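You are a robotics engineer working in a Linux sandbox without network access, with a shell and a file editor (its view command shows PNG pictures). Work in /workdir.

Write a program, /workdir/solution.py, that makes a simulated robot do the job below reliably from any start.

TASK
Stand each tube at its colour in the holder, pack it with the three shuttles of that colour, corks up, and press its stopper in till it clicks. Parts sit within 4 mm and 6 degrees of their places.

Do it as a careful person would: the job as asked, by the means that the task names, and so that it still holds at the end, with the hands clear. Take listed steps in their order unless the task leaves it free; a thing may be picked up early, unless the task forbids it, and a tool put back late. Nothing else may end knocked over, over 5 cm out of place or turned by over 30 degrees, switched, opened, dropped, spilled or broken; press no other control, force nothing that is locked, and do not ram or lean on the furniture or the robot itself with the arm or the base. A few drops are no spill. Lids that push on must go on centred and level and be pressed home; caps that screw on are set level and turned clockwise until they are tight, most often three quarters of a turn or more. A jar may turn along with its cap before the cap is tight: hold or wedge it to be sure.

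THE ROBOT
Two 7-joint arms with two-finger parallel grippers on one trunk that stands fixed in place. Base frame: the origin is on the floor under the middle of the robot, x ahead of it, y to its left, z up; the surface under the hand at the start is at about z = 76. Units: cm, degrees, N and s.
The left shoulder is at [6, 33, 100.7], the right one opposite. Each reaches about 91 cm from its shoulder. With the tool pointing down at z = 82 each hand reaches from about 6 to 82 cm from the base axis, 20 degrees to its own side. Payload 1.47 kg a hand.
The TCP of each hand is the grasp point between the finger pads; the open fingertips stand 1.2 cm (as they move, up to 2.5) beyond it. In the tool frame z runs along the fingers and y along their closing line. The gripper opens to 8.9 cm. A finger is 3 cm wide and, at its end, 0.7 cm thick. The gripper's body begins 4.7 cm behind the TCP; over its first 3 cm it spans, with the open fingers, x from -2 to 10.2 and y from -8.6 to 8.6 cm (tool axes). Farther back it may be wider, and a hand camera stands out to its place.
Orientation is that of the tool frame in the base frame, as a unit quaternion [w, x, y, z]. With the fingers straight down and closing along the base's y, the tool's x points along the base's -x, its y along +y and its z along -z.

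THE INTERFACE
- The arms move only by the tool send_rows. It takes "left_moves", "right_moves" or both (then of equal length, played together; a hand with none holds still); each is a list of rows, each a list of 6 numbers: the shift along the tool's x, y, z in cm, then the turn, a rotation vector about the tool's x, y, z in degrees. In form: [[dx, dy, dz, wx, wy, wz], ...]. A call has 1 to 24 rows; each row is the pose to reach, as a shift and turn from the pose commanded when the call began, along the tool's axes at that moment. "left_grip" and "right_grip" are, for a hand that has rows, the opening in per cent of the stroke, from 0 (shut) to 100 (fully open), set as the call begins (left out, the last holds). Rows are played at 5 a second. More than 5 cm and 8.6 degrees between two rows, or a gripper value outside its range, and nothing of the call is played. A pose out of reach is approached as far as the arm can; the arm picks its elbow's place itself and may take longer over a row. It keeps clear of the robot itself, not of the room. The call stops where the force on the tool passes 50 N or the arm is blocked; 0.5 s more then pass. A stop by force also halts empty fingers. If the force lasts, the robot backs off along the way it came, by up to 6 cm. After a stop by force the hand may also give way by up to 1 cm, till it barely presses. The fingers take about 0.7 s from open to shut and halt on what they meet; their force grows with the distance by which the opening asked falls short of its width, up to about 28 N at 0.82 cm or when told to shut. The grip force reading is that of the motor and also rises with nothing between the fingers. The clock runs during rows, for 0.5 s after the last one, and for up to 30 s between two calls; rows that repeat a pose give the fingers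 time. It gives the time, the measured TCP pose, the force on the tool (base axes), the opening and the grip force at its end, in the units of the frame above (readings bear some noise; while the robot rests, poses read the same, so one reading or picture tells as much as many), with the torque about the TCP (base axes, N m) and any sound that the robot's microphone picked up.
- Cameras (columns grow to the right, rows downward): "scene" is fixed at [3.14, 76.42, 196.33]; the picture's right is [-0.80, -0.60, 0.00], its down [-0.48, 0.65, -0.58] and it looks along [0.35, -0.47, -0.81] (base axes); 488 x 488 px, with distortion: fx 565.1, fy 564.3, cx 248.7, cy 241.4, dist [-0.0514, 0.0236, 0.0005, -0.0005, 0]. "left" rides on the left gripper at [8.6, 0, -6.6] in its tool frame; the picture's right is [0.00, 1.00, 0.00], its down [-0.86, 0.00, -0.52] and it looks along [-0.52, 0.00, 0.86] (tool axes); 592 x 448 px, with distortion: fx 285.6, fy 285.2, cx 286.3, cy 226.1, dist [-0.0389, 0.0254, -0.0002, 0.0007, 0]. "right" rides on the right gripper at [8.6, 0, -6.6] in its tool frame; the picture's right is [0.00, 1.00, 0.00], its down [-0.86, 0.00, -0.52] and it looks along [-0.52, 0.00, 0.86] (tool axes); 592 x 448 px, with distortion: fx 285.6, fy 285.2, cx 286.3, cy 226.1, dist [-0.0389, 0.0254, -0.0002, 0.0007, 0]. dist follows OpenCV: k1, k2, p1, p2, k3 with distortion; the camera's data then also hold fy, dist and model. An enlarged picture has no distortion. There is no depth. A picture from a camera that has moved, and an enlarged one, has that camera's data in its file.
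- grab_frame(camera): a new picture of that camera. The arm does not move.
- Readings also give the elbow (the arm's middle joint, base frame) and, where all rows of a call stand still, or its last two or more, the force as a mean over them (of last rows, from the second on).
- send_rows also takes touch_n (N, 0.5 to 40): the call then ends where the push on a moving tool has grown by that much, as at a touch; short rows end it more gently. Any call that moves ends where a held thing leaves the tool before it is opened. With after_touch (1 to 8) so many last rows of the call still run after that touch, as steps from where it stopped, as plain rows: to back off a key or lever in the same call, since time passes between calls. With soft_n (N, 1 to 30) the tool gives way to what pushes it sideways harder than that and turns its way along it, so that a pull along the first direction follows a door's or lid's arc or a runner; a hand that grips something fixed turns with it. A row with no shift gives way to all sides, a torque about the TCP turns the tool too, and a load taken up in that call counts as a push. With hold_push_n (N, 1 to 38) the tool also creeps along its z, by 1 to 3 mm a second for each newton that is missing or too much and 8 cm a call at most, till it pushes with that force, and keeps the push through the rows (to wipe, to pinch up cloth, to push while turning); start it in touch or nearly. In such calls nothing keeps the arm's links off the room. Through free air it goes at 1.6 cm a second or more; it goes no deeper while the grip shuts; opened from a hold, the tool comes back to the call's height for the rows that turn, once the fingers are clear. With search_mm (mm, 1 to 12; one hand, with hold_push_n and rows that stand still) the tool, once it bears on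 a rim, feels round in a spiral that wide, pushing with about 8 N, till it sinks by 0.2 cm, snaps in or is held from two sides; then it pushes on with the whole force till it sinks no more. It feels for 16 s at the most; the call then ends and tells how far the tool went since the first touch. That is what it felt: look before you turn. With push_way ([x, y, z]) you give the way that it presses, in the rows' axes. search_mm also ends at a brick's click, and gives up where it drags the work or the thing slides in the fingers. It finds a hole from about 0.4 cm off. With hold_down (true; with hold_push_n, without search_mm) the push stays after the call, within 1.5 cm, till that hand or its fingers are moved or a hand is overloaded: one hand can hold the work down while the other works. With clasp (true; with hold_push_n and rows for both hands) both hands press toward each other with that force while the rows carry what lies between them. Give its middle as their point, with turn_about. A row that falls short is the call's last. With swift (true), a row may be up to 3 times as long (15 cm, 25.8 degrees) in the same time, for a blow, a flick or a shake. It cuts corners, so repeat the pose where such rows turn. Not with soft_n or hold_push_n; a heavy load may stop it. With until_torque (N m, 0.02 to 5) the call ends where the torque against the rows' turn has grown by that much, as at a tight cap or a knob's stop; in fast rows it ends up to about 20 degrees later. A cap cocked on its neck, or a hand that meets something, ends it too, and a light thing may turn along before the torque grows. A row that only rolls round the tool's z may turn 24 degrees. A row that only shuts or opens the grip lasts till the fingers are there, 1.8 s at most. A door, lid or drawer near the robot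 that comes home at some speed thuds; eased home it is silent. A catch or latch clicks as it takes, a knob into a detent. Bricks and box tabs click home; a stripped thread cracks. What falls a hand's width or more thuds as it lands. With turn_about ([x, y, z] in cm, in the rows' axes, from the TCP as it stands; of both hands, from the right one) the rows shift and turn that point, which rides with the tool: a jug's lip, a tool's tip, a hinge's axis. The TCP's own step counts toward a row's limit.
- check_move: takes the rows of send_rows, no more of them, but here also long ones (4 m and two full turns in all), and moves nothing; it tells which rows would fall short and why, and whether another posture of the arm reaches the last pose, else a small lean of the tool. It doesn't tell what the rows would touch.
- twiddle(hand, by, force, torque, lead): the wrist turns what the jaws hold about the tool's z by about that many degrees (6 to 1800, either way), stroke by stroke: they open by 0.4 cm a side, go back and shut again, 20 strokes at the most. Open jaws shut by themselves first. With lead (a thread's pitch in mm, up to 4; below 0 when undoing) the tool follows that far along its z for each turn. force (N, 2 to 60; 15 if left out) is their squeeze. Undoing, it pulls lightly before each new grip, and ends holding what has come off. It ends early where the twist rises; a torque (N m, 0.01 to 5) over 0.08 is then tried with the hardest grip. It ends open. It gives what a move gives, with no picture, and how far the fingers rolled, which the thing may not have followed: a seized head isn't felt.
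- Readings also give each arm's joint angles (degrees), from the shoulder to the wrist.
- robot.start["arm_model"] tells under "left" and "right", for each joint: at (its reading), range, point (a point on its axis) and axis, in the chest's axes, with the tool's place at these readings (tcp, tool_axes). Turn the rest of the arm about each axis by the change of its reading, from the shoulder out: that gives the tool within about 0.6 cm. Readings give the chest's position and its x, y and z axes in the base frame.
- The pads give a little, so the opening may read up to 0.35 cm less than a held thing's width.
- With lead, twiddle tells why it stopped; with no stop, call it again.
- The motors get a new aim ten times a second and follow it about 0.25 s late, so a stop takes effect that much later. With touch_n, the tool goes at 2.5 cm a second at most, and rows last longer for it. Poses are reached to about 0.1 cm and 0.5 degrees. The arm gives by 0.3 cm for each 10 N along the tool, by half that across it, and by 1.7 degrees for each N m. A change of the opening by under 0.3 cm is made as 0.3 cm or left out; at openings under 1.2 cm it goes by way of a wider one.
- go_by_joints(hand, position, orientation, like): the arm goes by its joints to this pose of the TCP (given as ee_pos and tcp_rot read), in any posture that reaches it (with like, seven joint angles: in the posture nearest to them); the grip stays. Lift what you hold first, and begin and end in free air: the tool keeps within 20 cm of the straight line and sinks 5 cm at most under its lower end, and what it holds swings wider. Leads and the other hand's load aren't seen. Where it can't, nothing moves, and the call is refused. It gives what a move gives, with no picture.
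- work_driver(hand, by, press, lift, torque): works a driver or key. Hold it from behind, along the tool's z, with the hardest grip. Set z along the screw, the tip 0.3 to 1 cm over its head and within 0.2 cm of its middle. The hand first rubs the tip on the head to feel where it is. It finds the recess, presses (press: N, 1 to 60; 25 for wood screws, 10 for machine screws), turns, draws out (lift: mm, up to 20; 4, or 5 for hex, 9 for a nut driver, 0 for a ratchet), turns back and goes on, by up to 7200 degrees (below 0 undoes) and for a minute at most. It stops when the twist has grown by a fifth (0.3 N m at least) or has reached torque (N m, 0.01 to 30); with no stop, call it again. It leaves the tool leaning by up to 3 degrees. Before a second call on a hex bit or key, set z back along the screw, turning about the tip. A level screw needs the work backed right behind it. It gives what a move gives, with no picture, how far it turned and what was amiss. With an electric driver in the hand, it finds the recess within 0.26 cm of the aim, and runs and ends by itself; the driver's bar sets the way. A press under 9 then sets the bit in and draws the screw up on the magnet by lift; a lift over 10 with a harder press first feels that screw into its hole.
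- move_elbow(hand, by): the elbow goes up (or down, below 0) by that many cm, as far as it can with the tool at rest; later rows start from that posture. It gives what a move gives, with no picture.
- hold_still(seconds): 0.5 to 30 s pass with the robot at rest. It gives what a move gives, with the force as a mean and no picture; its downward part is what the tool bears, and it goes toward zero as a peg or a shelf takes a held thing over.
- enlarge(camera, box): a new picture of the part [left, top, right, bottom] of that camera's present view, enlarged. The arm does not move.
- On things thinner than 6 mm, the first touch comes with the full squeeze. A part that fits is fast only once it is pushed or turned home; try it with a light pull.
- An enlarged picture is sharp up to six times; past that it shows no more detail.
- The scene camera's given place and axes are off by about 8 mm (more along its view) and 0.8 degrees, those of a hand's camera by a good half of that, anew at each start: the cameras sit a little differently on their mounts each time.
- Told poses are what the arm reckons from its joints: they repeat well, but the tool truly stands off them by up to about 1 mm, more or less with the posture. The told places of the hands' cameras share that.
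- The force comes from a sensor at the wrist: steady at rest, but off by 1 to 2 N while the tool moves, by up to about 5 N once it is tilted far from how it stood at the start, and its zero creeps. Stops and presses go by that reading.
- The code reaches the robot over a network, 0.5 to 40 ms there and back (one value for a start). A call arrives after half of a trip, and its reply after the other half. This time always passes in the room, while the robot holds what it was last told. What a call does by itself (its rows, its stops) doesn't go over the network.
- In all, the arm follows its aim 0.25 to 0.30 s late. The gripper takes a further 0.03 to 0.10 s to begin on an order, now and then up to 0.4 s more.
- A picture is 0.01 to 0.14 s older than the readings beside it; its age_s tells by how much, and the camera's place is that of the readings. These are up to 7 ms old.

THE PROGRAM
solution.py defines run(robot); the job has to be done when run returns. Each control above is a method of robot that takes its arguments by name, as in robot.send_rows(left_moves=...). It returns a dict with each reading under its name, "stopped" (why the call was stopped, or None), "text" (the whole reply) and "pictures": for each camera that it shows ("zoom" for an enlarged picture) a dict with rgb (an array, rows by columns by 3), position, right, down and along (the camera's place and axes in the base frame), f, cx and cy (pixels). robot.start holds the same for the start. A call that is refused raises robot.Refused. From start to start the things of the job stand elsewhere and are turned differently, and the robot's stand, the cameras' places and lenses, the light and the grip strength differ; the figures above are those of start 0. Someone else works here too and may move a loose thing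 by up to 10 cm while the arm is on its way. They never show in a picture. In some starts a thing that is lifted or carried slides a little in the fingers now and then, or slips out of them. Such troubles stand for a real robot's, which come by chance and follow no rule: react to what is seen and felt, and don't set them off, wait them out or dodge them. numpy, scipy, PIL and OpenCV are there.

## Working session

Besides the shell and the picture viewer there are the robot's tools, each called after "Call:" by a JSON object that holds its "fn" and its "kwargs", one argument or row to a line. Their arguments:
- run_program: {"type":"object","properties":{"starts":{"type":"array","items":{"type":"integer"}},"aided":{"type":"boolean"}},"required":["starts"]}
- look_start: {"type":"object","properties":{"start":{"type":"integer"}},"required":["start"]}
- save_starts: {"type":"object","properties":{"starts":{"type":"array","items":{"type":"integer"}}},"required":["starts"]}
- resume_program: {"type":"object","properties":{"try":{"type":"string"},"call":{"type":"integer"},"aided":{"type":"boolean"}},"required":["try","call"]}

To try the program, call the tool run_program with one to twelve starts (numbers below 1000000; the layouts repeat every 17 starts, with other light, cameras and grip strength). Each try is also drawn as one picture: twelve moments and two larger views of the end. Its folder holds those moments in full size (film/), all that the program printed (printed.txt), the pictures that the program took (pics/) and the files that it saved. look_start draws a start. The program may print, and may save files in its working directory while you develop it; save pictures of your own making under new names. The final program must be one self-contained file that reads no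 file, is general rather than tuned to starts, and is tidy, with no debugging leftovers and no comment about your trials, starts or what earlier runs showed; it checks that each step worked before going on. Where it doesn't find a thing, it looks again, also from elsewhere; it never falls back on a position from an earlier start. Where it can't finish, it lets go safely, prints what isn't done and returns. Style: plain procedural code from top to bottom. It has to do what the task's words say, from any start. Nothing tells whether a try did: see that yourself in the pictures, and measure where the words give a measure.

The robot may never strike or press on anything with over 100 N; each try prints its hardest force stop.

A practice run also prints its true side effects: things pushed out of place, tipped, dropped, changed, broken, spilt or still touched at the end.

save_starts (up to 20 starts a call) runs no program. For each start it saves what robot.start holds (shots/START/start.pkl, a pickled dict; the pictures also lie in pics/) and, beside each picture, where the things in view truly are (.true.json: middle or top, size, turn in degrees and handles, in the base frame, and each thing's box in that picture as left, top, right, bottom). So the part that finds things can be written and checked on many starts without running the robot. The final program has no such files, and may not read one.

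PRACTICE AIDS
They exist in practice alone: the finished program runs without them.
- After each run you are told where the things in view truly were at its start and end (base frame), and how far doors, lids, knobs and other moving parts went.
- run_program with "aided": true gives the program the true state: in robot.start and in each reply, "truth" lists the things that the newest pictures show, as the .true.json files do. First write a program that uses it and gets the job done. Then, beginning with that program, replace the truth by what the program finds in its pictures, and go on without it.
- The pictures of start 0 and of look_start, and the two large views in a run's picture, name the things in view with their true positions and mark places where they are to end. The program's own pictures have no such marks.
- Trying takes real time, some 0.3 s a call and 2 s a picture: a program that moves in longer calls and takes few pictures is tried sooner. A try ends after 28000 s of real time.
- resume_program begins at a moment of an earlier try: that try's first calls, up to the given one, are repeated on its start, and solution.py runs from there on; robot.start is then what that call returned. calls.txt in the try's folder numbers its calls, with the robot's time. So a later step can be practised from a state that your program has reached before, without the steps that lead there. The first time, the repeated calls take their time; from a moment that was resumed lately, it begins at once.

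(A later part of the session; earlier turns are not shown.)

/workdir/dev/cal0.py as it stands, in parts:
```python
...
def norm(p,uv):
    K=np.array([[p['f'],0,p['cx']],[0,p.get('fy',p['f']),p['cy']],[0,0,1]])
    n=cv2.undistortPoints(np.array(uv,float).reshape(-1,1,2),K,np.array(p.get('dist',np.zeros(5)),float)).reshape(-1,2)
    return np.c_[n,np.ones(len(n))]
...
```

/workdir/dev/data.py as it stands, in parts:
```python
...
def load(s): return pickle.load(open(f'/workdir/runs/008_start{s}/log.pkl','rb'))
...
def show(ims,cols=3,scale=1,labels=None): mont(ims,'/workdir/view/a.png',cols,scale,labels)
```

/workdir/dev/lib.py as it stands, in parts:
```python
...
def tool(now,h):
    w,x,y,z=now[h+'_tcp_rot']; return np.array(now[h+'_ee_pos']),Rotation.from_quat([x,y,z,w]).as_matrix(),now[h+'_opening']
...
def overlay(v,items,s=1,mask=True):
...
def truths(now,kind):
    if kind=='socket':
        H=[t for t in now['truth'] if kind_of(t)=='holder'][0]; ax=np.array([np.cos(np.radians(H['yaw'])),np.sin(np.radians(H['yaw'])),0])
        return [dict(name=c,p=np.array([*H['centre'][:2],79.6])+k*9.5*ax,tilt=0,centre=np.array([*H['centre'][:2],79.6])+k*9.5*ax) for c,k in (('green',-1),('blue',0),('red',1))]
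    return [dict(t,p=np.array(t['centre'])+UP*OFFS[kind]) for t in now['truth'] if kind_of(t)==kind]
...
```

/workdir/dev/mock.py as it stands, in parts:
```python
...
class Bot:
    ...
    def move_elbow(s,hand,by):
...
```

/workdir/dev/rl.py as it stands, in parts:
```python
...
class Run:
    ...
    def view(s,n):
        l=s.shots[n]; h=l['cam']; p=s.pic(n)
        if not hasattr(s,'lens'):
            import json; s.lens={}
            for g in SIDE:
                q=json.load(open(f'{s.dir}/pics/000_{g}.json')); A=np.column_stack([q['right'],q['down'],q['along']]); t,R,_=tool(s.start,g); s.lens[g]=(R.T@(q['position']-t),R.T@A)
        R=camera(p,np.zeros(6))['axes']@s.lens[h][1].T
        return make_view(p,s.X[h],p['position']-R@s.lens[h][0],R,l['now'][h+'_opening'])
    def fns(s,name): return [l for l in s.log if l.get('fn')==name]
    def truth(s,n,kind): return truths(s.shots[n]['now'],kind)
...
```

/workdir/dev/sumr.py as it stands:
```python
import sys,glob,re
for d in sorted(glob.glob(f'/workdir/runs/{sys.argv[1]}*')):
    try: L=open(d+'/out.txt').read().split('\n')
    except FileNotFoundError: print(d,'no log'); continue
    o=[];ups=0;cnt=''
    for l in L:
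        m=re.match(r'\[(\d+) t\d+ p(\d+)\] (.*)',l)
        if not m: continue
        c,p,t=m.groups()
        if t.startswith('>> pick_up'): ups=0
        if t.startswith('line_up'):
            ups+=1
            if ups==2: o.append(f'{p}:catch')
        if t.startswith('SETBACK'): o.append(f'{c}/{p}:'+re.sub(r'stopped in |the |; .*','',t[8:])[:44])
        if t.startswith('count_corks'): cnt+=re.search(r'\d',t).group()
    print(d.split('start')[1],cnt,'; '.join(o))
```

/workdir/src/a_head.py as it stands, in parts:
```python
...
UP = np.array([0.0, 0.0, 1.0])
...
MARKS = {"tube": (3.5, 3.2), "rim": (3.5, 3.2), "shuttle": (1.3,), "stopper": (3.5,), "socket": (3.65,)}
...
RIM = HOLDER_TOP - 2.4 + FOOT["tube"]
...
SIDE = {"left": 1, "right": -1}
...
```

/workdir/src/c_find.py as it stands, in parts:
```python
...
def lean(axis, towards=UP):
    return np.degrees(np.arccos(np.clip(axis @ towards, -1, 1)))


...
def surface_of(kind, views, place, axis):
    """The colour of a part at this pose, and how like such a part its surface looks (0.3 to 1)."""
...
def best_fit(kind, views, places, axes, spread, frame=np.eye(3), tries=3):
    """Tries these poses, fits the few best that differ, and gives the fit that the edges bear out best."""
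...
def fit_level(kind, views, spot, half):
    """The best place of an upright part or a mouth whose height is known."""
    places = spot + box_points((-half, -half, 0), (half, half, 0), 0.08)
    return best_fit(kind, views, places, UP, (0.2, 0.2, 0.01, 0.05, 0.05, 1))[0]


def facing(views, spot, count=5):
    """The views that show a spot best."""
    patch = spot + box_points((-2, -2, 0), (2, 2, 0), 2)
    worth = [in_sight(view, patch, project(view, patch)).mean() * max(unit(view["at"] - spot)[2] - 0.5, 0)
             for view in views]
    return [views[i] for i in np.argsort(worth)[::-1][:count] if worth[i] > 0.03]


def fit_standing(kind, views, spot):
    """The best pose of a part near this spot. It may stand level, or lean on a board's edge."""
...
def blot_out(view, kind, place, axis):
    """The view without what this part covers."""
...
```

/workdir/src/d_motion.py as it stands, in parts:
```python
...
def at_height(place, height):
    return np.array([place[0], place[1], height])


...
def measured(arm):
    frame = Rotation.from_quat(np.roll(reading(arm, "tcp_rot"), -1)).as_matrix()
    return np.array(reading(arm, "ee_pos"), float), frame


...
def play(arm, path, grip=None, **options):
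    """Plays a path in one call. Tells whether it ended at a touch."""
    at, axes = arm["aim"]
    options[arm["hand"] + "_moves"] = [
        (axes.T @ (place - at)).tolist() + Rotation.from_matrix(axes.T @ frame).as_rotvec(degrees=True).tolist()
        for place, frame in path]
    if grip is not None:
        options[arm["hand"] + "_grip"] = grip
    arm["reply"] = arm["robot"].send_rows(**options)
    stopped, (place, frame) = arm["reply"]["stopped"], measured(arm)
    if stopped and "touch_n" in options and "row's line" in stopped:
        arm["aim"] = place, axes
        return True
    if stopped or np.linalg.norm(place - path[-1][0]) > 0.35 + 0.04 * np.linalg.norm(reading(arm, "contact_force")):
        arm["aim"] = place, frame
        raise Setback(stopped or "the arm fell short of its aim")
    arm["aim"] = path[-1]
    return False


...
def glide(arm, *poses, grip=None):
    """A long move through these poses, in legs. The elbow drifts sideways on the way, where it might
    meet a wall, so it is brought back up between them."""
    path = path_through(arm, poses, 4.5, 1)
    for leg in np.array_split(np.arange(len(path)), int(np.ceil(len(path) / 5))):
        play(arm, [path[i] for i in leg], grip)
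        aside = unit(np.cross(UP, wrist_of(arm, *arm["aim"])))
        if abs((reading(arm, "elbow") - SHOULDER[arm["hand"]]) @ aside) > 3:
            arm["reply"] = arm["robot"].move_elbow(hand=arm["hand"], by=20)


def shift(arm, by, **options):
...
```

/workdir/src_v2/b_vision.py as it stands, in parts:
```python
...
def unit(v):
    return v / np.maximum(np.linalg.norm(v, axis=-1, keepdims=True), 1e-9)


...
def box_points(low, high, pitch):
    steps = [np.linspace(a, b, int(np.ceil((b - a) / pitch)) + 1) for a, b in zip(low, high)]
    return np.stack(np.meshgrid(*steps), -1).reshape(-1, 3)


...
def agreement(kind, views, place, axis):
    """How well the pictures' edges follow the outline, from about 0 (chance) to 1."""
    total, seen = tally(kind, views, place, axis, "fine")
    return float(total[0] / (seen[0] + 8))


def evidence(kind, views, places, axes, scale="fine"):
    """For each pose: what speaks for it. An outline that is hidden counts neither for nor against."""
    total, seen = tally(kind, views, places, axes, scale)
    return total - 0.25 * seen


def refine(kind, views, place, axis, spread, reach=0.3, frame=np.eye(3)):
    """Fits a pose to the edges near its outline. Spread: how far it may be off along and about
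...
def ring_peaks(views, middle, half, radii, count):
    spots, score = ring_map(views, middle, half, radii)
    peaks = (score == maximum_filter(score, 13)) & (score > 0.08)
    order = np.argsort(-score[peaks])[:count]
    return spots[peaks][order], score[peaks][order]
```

```bash
cd /workdir; python3 - <<'E'
def sub(path, old, new, count=1):
    s=open(path).read(); assert old in s, (path, old[:60]); open(path,'w').write(s.replace(old,new,count))
sub('src/d_motion.py','> 0.35 + 0.04 * np','> 0.8 + 0.12 * np')
sub('src/d_motion.py','''move_elbow(hand=arm["hand"], by=20)
''','''move_elbow(hand=arm["hand"], by=20)
            arm["aim"] = measured(arm)
''')
E
cd dev; grep -n "pick_up <tube green\|pick_up <shuttle\|plan_grip\|find_standing\|SETBACK" ../runs/015_start119/out.txt | grep -B3 "isn't where" | cut -c1-130 | head -30; sed -n '/^\[424/,+22p' ../runs/015_start128/out.txt | cut -c1-100 | grep -v "^   "; grep -n "count_corks\|recount" ../runs/015_start128/out.txt | cut -c1-60
```

```text
29:[67 t107 p17] >> pick_up <tube green [59.01 31.85 92.  ] lean 0.0 s0.71> [63.89 11.57 79.6 ]
30:[67 t107 p17] plan_grip -> [left, [ 0.27  0.   -0.75] p20.0 r0.0, -1.25]
31:[73 t113 p19] find_standing tube -> []
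32:[73 t113 p19] SETBACK the tube isn't where it was
53:[110 t148 p29] >> pick_up <tube green [58.98 31.82 92.  ] lean 0.0 s0.66> [63.91 11.53 79.6 ]
54:[110 t148 p29] plan_grip -> [left, [ 0.27  0.   -0.75] p20.0 r0.0, -1.28]
55:[116 t184 p31] find_standing tube -> []
56:[116 t184 p31] SETBACK the tube isn't where it was
77:[158 t224 p41] >> pick_up <tube green [59.03 31.89 92.  ] lean 0.0 s0.68> [63.89 11.6  79.6 ]
78:[158 t224 p41] plan_grip -> [left, [ 0.27  0.   -0.75] p20.0 r0.0, -1.20]
79:[164 t260 p43] find_standing tube -> []
80:[164 t260 p43] SETBACK the tube isn't where it was
--
153:[378 t558 p92] >> pick_up <shuttle red [ 59.16 -20.18  84.2 ] lean 0.0 s0.47> [45.35 16.12 92.4 ] <tube red [45.35 16.12 92.4 
154:[378 t558 p92] plan_grip -> [right, [-0.73  0.    1.87] p33.0 r0.0, 37.56]
155:[383 t564 p94] find_standing shuttle -> []
156:[383 t564 p94] SETBACK the shuttle isn't where it was
--
193:[495 t730 p120] >> pick_up <shuttle red [ 59.17 -20.16  84.2 ] lean 0.0 s0.47> [45.35 16.1  92.4 ] <tube red [45.35 16.1  92.4
194:[495 t730 p120] plan_grip -> [right, [-0.73  0.    1.87] p33.0 r0.0, 37.58]
195:[500 t735 p122] find_standing shuttle -> []
196:[500 t735 p122] SETBACK the shuttle isn't where it was
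214:[544 t782 p132] >> pick_up <shuttle None [ 36.91 -35.11  83.5 ] lean 19.5 s0.35> [45.35 16.1  92.4 ] <tube red [45.35 16.1  92
215:[544 t782 p132] plan_grip -> [right, [-0.85  0.    1.74] p23.0 r0.0, -3.91]
216:[551 t820 p134] find_standing shuttle -> []
217:[551 t820 p134] SETBACK the shuttle isn't where it was
[424 t565 p95] SETBACK the tube's mouth isn't clear
[424 t565 p95] setback: the tube's mouth isn't clear
[424 t565 p95] >> clear_hands
[437 t586 p95] >> survey
[469 t614 p105] world 33.0s {'green': array([71.54, 19.9 , 79.6 ]), 'red': array([54.98, 10.38, 79.6
[469 t614 p105] >> pack_shuttle <shuttle blue [ 78.65 -27.63  83.94] lean 11.6 s0.40> blue
[469 t614 p105] >> pick_up <shuttle blue [ 78.65 -27.63  83.94] lean 11.6 s0.40> [63.21 14.95 92.4 ]
[469 t614 p105] plan_grip -> [right, [-0.73  0.    1.87] p33.0 r0.0, 4.23]
[476 t652 p107] find_standing shuttle -> [<shuttle blue [ 78.62 -27.51  83.97] lean 10.6 s0.54>]
[490 t669 p110] fit_held shuttle -> [[-0.6   0.23  2.01] p33.2 r0.0, 0.55]
[492 t671 p111] fit_held shuttle -> [[-0.61  0.24  2.01] p33.1 r0.1, 0.50]
[493 t673 p111] line_up rim -> [63.21 14.95 92.4 ]
[494 t677 p111] lower_in rim -> [63.21 14.95 92.4 ]
[501 t683 p113] count_corks -> 3
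[508 t695 p113] >> close_tube <stopper None [59.72 36.81 77.8 ] lean 0.0 s0.74> red
[508 t695 p113] >> pick_up <stopper None [59.72 36.81 77.8 ] lean 0.0 s0.74> [55.11 10.39 92.4 ] <tu
52:[154 t217 p39] count_corks -> 0
61:[193 t266 p47] count_corks -> 1
70:[228 t312 p55] count_corks -> 0
79:[265 t361 p63] count_corks -> 2
88:[302 t409 p71] count_corks -> 2
97:[339 t455 p79] count_corks -> 2
106:[384 t515 p87] count_corks -> 3
135:[501 t683 p113] count_corks -> 3
```

```bash
cd /workdir/dev; cat > t28.py <<'E'
from rl import *
r=Run('015_start119'); ims=[]; lab=[]
for kind,n,p in [('tube',19,(59.01,31.85,92.)),('shuttle',94,(59.16,-20.18,84.2))]:
    vs=[r.view(n-1),r.view(n)]; p=np.array(p)
    sp,sc=ring_peaks(vs,p,1.5,MARKS[kind],10); print(kind,sp,sc,[t['p'] for t in r.truth(n,kind) if np.linalg.norm(t['p']-p)<3])
    for s in sp[:2]:
        f=facing(vs,s); q=fit_standing(kind,f,s); print(len(f),q['place'],lean(q['axis']),q['score'],surface_of(kind,f,q['place'],q['axis']),[round(agreement(kind,[v],q['place'],q['axis']),2) for v in vs])
    q=fit_standing(kind,vs,p)
    for v in vs: im=overlay(v,[(kind,q['place'],q['axis'])]); k=330/max(im.shape); ims.append(cv2.resize(im,None,fx=k,fy=k,interpolation=cv2.INTER_AREA))
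r=Run('015_start128'); vs=[r.view(94),r.view(95)]; p=np.array([71.54,19.9,92.4]); m=fit_level('rim',vs,p,0.48); print(m,agreement('rim',vs,m,UP))
for v in vs: im=overlay(v,[('rim',m,UP)]); k=330/max(im.shape); ims.append(cv2.resize(im,None,fx=k,fy=k,interpolation=cv2.INTER_AREA))
show(ims,3,1)
E
python3 t28.py
```

```text
tube [[58.88 31.85 92.  ]] [0.49] [array([58.8, 31.8, 92. ])]
2 [58.96 31.77 92.4 ] 0.0 0.4329880485751257 ('green', 1.0) [0.49, 0.35]
shuttle [[ 59.73 -20.61  84.2 ]
 [ 58.36 -18.86  84.2 ]] [0.34 0.15] [array([ 59.1 , -20.  ,  84.15])]
2 [ 59.5  -20.42  84.47] 3.14858822991328 0.28033954140800027 (None, 1.0) [0.18, 0.35]
2 [ 58.38 -18.78  83.54] 7.921611799026499 0.13720128203247214 (None, np.float64(0.9554213120306208)) [0.15, 0.13]
[71.54 19.58 92.4 ] 0.34756467781857203
```

View /workdir/view/a.png

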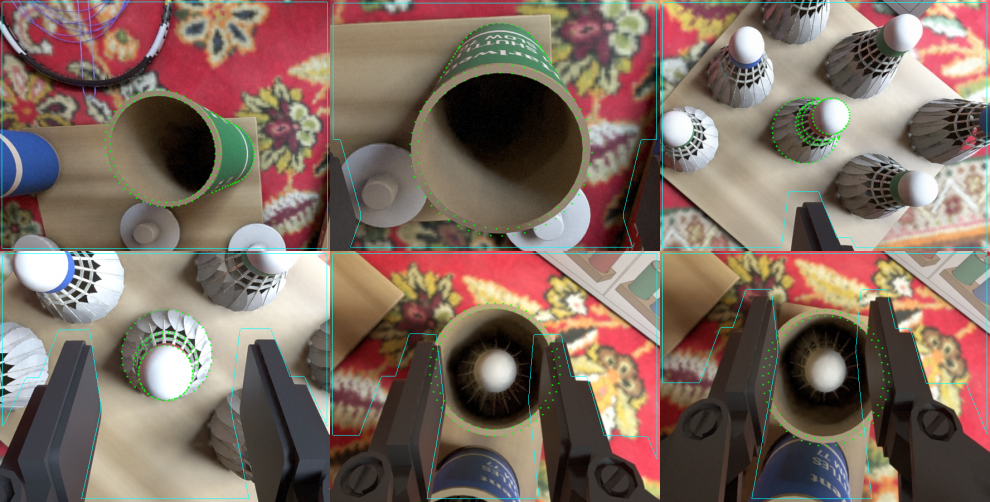

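```bash
cd /workdir/dev; cat > t29.py <<'E'
from rl import *
r=Run('015_start119'); ims=[]; print({h:(x[:3].round(2),np.degrees(x[3:]).round(2)) for h,x in r.X.items()})
calls={l['call']:l for l in r.log if 'now' in l}
for kind,n,p in [('tube',19,(58.8,31.8,92.)),('tube',12,(58.5,41.3,92.)),('shuttle',94,(59.1,-20.,84.2))]:
    p=np.array(p)
    for k in (n-1,n):
        v=r.view(k); c=r.shots[k]['call']
        f=refine(kind,[v],p,UP,(0.3,0.3,0.3,0.05,0.05,1),0.3)[0]
        print(kind,k,calls[c-1]['name'],'agree true %.2f'%agreement(kind,[v],p,UP),f-p,'%.2f'%agreement(kind,[v],f,UP),'cam',v['at']-p, 'tcp diff',v['tcp']-r.shots[k]['now'][r.shots[k]['cam']+'_ee_pos'])
        im=overlay(v,[(kind,p,UP)]); s=330/max(im.shape); ims.append(cv2.resize(im,None,fx=s,fy=s,interpolation=cv2.INTER_AREA))
show(ims,3,1)
for d in sorted(glob.glob('/workdir/runs/01[35]*')):
    r=Run(os.path.basename(d)); print(d[-3:],*[np.r_[x[:3],np.degrees(x[3:])].round(2) for h,x in r.X.items()])
E
python3 t29.py
```

```text
{'left': (array([ 0.14, -0.46, -0.49]), array([0.41, 0.21, 0.07])), 'right': (array([0.14, 0.57, 1.09]), array([ 0.19, -0.57,  0.37]))}
tube 18 send_rows agree true 0.24 [0.16 0.02 0.21] 0.61 cam [-0.47 -7.93 17.28] tcp diff [0.18 0.22 0.05]
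tube 19 send_rows agree true 0.33 [ 0.12 -0.02  0.17] 0.67 cam [ 6.66 -0.1  14.98] tcp diff [0.19 0.25 0.03]
tube 11 send_rows agree true 0.28 [0.18 0.11 0.2 ] 0.66 cam [ 4.29 -6.93 17.23] tcp diff [0.11 0.27 0.02]
tube 12 send_rows agree true 0.35 [0.16 0.01 0.19] 0.73 cam [ 5.71  3.55 14.92] tcp diff [0.1  0.27 0.04]
shuttle 93 send_rows agree true 0.19 [ 0.06 -0.18  0.04] 0.44 cam [-7.96  3.41 24.42] tcp diff [0.1  0.02 0.01]
shuttle 94 send_rows agree true 0.22 [ 0.09 -0.16  0.  ] 0.51 cam [ 2.43  1.36 17.06] tcp diff [0.09 0.04 0.01]
100 [-0.29 -0.11 -0.64  0.    0.11 -0.19] [ 0.04  0.04  0.62 -0.1   0.29  0.  ]
101 [ 0.33 -0.25  0.28  0.38  0.4  -0.26] [-0.09  0.37 -0.44 -0.51 -0.24  0.05]
102 [ 0.43 -0.02  0.83 -0.13 -0.04  0.19] [-0.04  0.19  0.06 -0.14  0.05  0.52]
103 [-0.05  0.12  1.52 -0.23 -0.26  0.31] [ 0.04  0.57  0.12 -0.26  0.33 -0.11]
104 [ 0.17  0.15  0.08  0.51 -0.24 -0.05] [ 0.48  0.09  0.04  0.44 -0.07 -0.46]
105 [-0.2  -0.04 -0.15 -0.03  0.17 -0.03] [ 0.13 -0.43 -0.01 -0.03 -0.27  0.3 ]
106 [ 0.38 -0.17 -0.31 -0.09 -0.34  0.12] [-0.14 -0.17  0.67  0.02  0.03 -0.34]
107 [-0.18  0.22  0.19  0.48  0.16 -0.62] [-0.65  0.15 -0.27  0.35 -0.01 -0.09]
108 [ 0.28 -0.17  0.11 -0.39 -0.27 -0.1 ] [0.11 0.18 0.37 0.08 0.   0.55]
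109 [-0.35 -0.19  0.19  0.13  0.3   0.05] [ 0.59  0.1  -0.46 -0.14 -0.39 -0.09]
110 [ 0.36  0.42  0.11  0.02  0.19 -0.57] [ 0.24  0.25 -0.24  0.25  0.25  0.22]
111 [-0.17  0.44  0.25 -0.22 -0.06 -0.46] [ 0.32  0.59 -1.54  0.64  0.01 -0.28]
119 [ 0.14 -0.46 -0.49  0.41  0.21  0.07] [ 0.14  0.57  1.09  0.19 -0.57  0.37]
120 [ 0.14  0.03  0.9  -0.19 -0.12  0.24] [-0.26 -0.02  0.83  0.24 -0.05 -0.78]
121 [ 0.58  0.32  0.28 -0.26 -0.23  0.59] [0.46 0.19 0.1  0.05 0.09 0.08]
122 [ 0.16  0.02  0.67 -0.08  0.57 -0.11] [-0.44  0.06  0.81 -0.19 -0.19 -0.42]
123 [ 0.09  0.55 -0.03  0.33  0.31 -0.01] [-0.16  0.18 -0.39  0.02  0.35  0.03]
124 [ 0.11  0.79  0.57 -0.45 -0.22 -0.13] [ 0.22 -0.2   0.24 -0.06 -0.25 -0.5 ]
125 [ 0.1   0.03  0.21  0.25 -0.1  -0.13] [ 0.   -0.09 -0.33  0.34  0.18  0.52]
126 [ 0.18  0.02 -0.9  -0.08 -0.47 -0.3 ] [-0.14 -0.54 -0.84 -0.63  0.23  0.11]
127 [ 0.18 -0.07 -0.25 -0.16  0.22  0.18] [ 0.08  0.4  -0.11 -0.18  0.09  0.39]
128 [ 0.14  0.22 -0.75  0.    0.26 -0.12] [ 0.3  -0.15 -0.04 -0.26  0.32 -0.29]
129 [-0.35 -0.2  -1.43 -0.48  0.06 -0.27] [-0.36 -0.29 -0.59 -0.21 -0.02  0.32]
130 [ 0.01 -0.12 -0.21 -0.56  0.16 -0.64] [ 0.08  0.25  0.3   0.38 -0.37  0.05]
```

View /workdir/view/a.png

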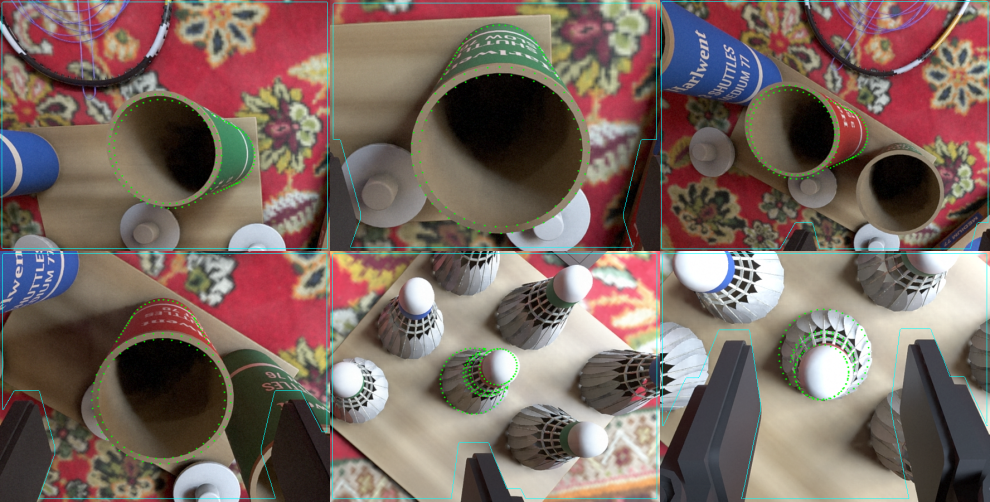

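```bash
cd /workdir/dev; cat > t30.py <<'E'
from rl import *
import json
np.set_printoptions(precision=3)
for name in ['015_start119','013_start104']:
    r=Run(name); r.view(1)
    for h in SIDE:
        A=[]
        for n,l in r.shots.items():
            if l['cam']!=h: continue
            p=list(l['pics'].values())[0]; t,F,_=tool(l['now'],h); ax=np.column_stack([p['right'],p['down'],p['along']])
            A.append(np.r_[F.T@(p['position']-t),Rotation.from_matrix((F.T@ax)@r.lens[h][1].T).as_rotvec(degrees=True)])
        A=np.array(A); print(name,h,'start',r.lens[h][0],'later',A.mean(0),A.std(0))
print(json.load(open(r.dir+'/pics/000_left.json')))
print(pickle.load(open('/workdir/shots/0/start.pkl','rb'))['pictures']['left']['right'], list(r.shots[1]['pics'].values())[0]['right'].tolist())
r=Run('015_start119'); vs=[r.view(93),r.view(94)]; p=np.array([59.16,-20.18,84.2])
q=fit_standing('shuttle',vs,p); print(q)
for z in (84.2,83.4):
    f=fit_level('shuttle',vs,at_height(p,z),0.32); print(f,evidence('shuttle',vs,f,UP),agreement('shuttle',vs,f,UP))
print(evidence('shuttle',vs,q['place'],q['axis']))
E
python3 t30.py
```

```text
015_start119 left start [ 8.563  0.136 -6.784] later [ 8.743 -0.129 -6.729 -0.197 -0.023  0.001] [0.057 0.043 0.033 0.049 0.054 0.04 ]
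015_start119 right start [ 8.59   0.017 -6.62 ] later [ 8.681  0.013 -6.583 -0.107  0.036 -0.081] [0.017 0.037 0.015 0.05  0.055 0.044]
013_start104 left start [ 8.72 -0.04 -6.72] later [ 8.625  0.064 -6.744 -0.003 -0.299  0.003] [0.025 0.034 0.019 0.061 0.048 0.042]
013_start104 right start [ 8.69   0.047 -6.61 ] later [ 8.621 -0.036 -6.623  0.032 -0.237 -0.02 ] [0.018 0.017 0.016 0.064 0.051 0.042]
{'position': [34.15, 17.36, 111.31], 'right': [-0.0, 1.0, 0.0003], 'down': [0.8574, -0.0001, 0.5147], 'along': [0.5147, 0.0004, -0.8574], 'f': 285.6, 'cx': 286.3, 'cy': 226.1, 'fy': 285.2, 'dist': [-0.0389, 0.0254, -0.0002, 0.0007, 0], 'model': 'radial', 'age_s': 0.025}
[-0.002  1.     0.   ] [0.0016, -1.0, -0.0013]
{'kind': 'shuttle', 'place': array([ 59.187, -20.171,  84.2  ]), 'axis': array([0., 0., 1.]), 'colour': 'red', 'score': 0.4921035169508976}
[ 59.187 -20.171  84.2  ] [47.163] 0.4921035169508976
[ 59.483 -20.363  83.4  ] [2.921] 0.2548336958905853
[47.163]
```

```bash
cd /workdir/dev; cat > t31.py <<'E'
from rl import *
rows=[]
for d in sorted(glob.glob('/workdir/runs/'+sys.argv[1]+'*')):
    s=os.path.basename(d)
    if s.endswith('105'): continue
    r=Run(s); calls={l['call']:l for l in r.log if 'now' in l}
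    for l in r.fns('line_up'):
        c=calls[l['call']]
        if 'pack_shuttle' not in c['stack']: continue
        fh=[f for f in r.fns('fit_held') if f['call']<=l['call']]; held=fh[-2]['res'][0]; h2=fh[-1]['res'][0]; n=fh[-1]['n']
        mouth=l['res']; vs=[r.view(k) for k in (n-2,n-1,n)]; v=vs[2]; now=r.shots[n]['now']
        vs=[blot_out(v,'shuttle',v['tcp']+v['frame']@held[0],v['frame']@held[1]) for v in vs]
        sh=min(truths(now,'shuttle'),key=lambda t:np.linalg.norm(t['centre']-v['tcp'])); tb=min(truths(now,'tube'),key=lambda t:np.linalg.norm((t['centre']-v['tcp'])[:2]))
        a=unit(v['frame'][:,0]*[1,1,0]); B=np.array([a,np.cross(UP,a)])*10; mid=v['tcp']+v['frame']@(held[0]-3.05*held[1]); true=np.array(sh['centre'])-tb['centre']; o=[]
        for sz in (0.01,0.2):
            places=mouth+box_points((-.48,-.48,0),(.48,.48,0),0.08); m=best_fit('rim',vs,places,UP,(0.2,0.2,sz,0.05,0.05,1))[0]
            o+=[*(B@(mid-m-true)),m[2]-RIM,agreement('rim',vs,m,UP)]
        rows.append(o+[(v['frame']@held[1])@B[0]/10*57.3,(v['frame']@held[1])@B[1]/10*57.3,sh['tilt']])
A=np.array(rows); print(len(A),'mean',A.mean(0),'\nsd',A.std(0),'\nmin',A.min(0),'\nmax',A.max(0))
E
python3 t31.py 013 > /tmp/a.txt & python3 t31.py 015 > /tmp/b.txt; wait; cat /tmp/a.txt /tmp/b.txt; python3 sumr.py 015 | cut -c1-100 | sed 's/arm fell short of its aim/S/g'
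```

```text
105 mean [ 0.04 -0.05 -0.    0.74  0.03 -0.05 -0.01  0.74  0.07 -0.02  0.27] 
sd [0.49 0.47 0.   0.05 0.45 0.47 0.05 0.04 0.16 0.18 0.46] 
min [-1.75 -1.19 -0.    0.53 -0.91 -1.56 -0.18  0.56 -0.26 -0.47  0.  ] 
max [1.09 0.99 0.   0.86 1.1  1.01 0.22 0.86 0.54 0.42 2.  ]
103 mean [-0.05 -0.1  -0.    0.73 -0.07 -0.13 -0.01  0.73 -0.07 -0.02  0.24] 
sd [0.51 0.46 0.   0.05 0.49 0.46 0.05 0.05 0.15 0.19 0.43] 
min [-1.64 -1.05 -0.01  0.61 -1.58 -1.2  -0.11  0.6  -0.47 -0.42  0.  ] 
max [1.16 1.03 0.01 0.86 1.12 0.99 0.11 0.87 0.22 0.45 1.  ]
119 000233 73/19:tube isn't where it was; 116/31:tube isn't where it was; 164/43:tube isn't where it
120 002233 96/23:S; 97/23:S; 73:catch; 408/97:arm fe
121 000222333 98/24:S; 295/71:S; 587/135:arm fell sh
122 000222333 491/109:S; 492/109:S; 551/125:arm fell
123 000022333 481/109:S; 482/109:S; 488/110:arm fell
124 000222333 473/109:S; 474/109:S; 536/125:arm fell
125 101222333 133/31:S; 122:catch; 536/122:S; 537/12
126 111222333 473/112:S; 474/112:S; 476/112:arm fell
127 11122233 434/98:row 4 (right hand): held thing left tool; 503/114:S; 504
128 01022233 424/95:tube's mouth isn't clear; 535/119:S; 536/119:arm fell sh
129 110222333 119/27:row 5 (left hand): held thing left tool; 537/122:S; 538
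130 000212333 130/31:S; 502/119:S; 503/119:arm fell 
```

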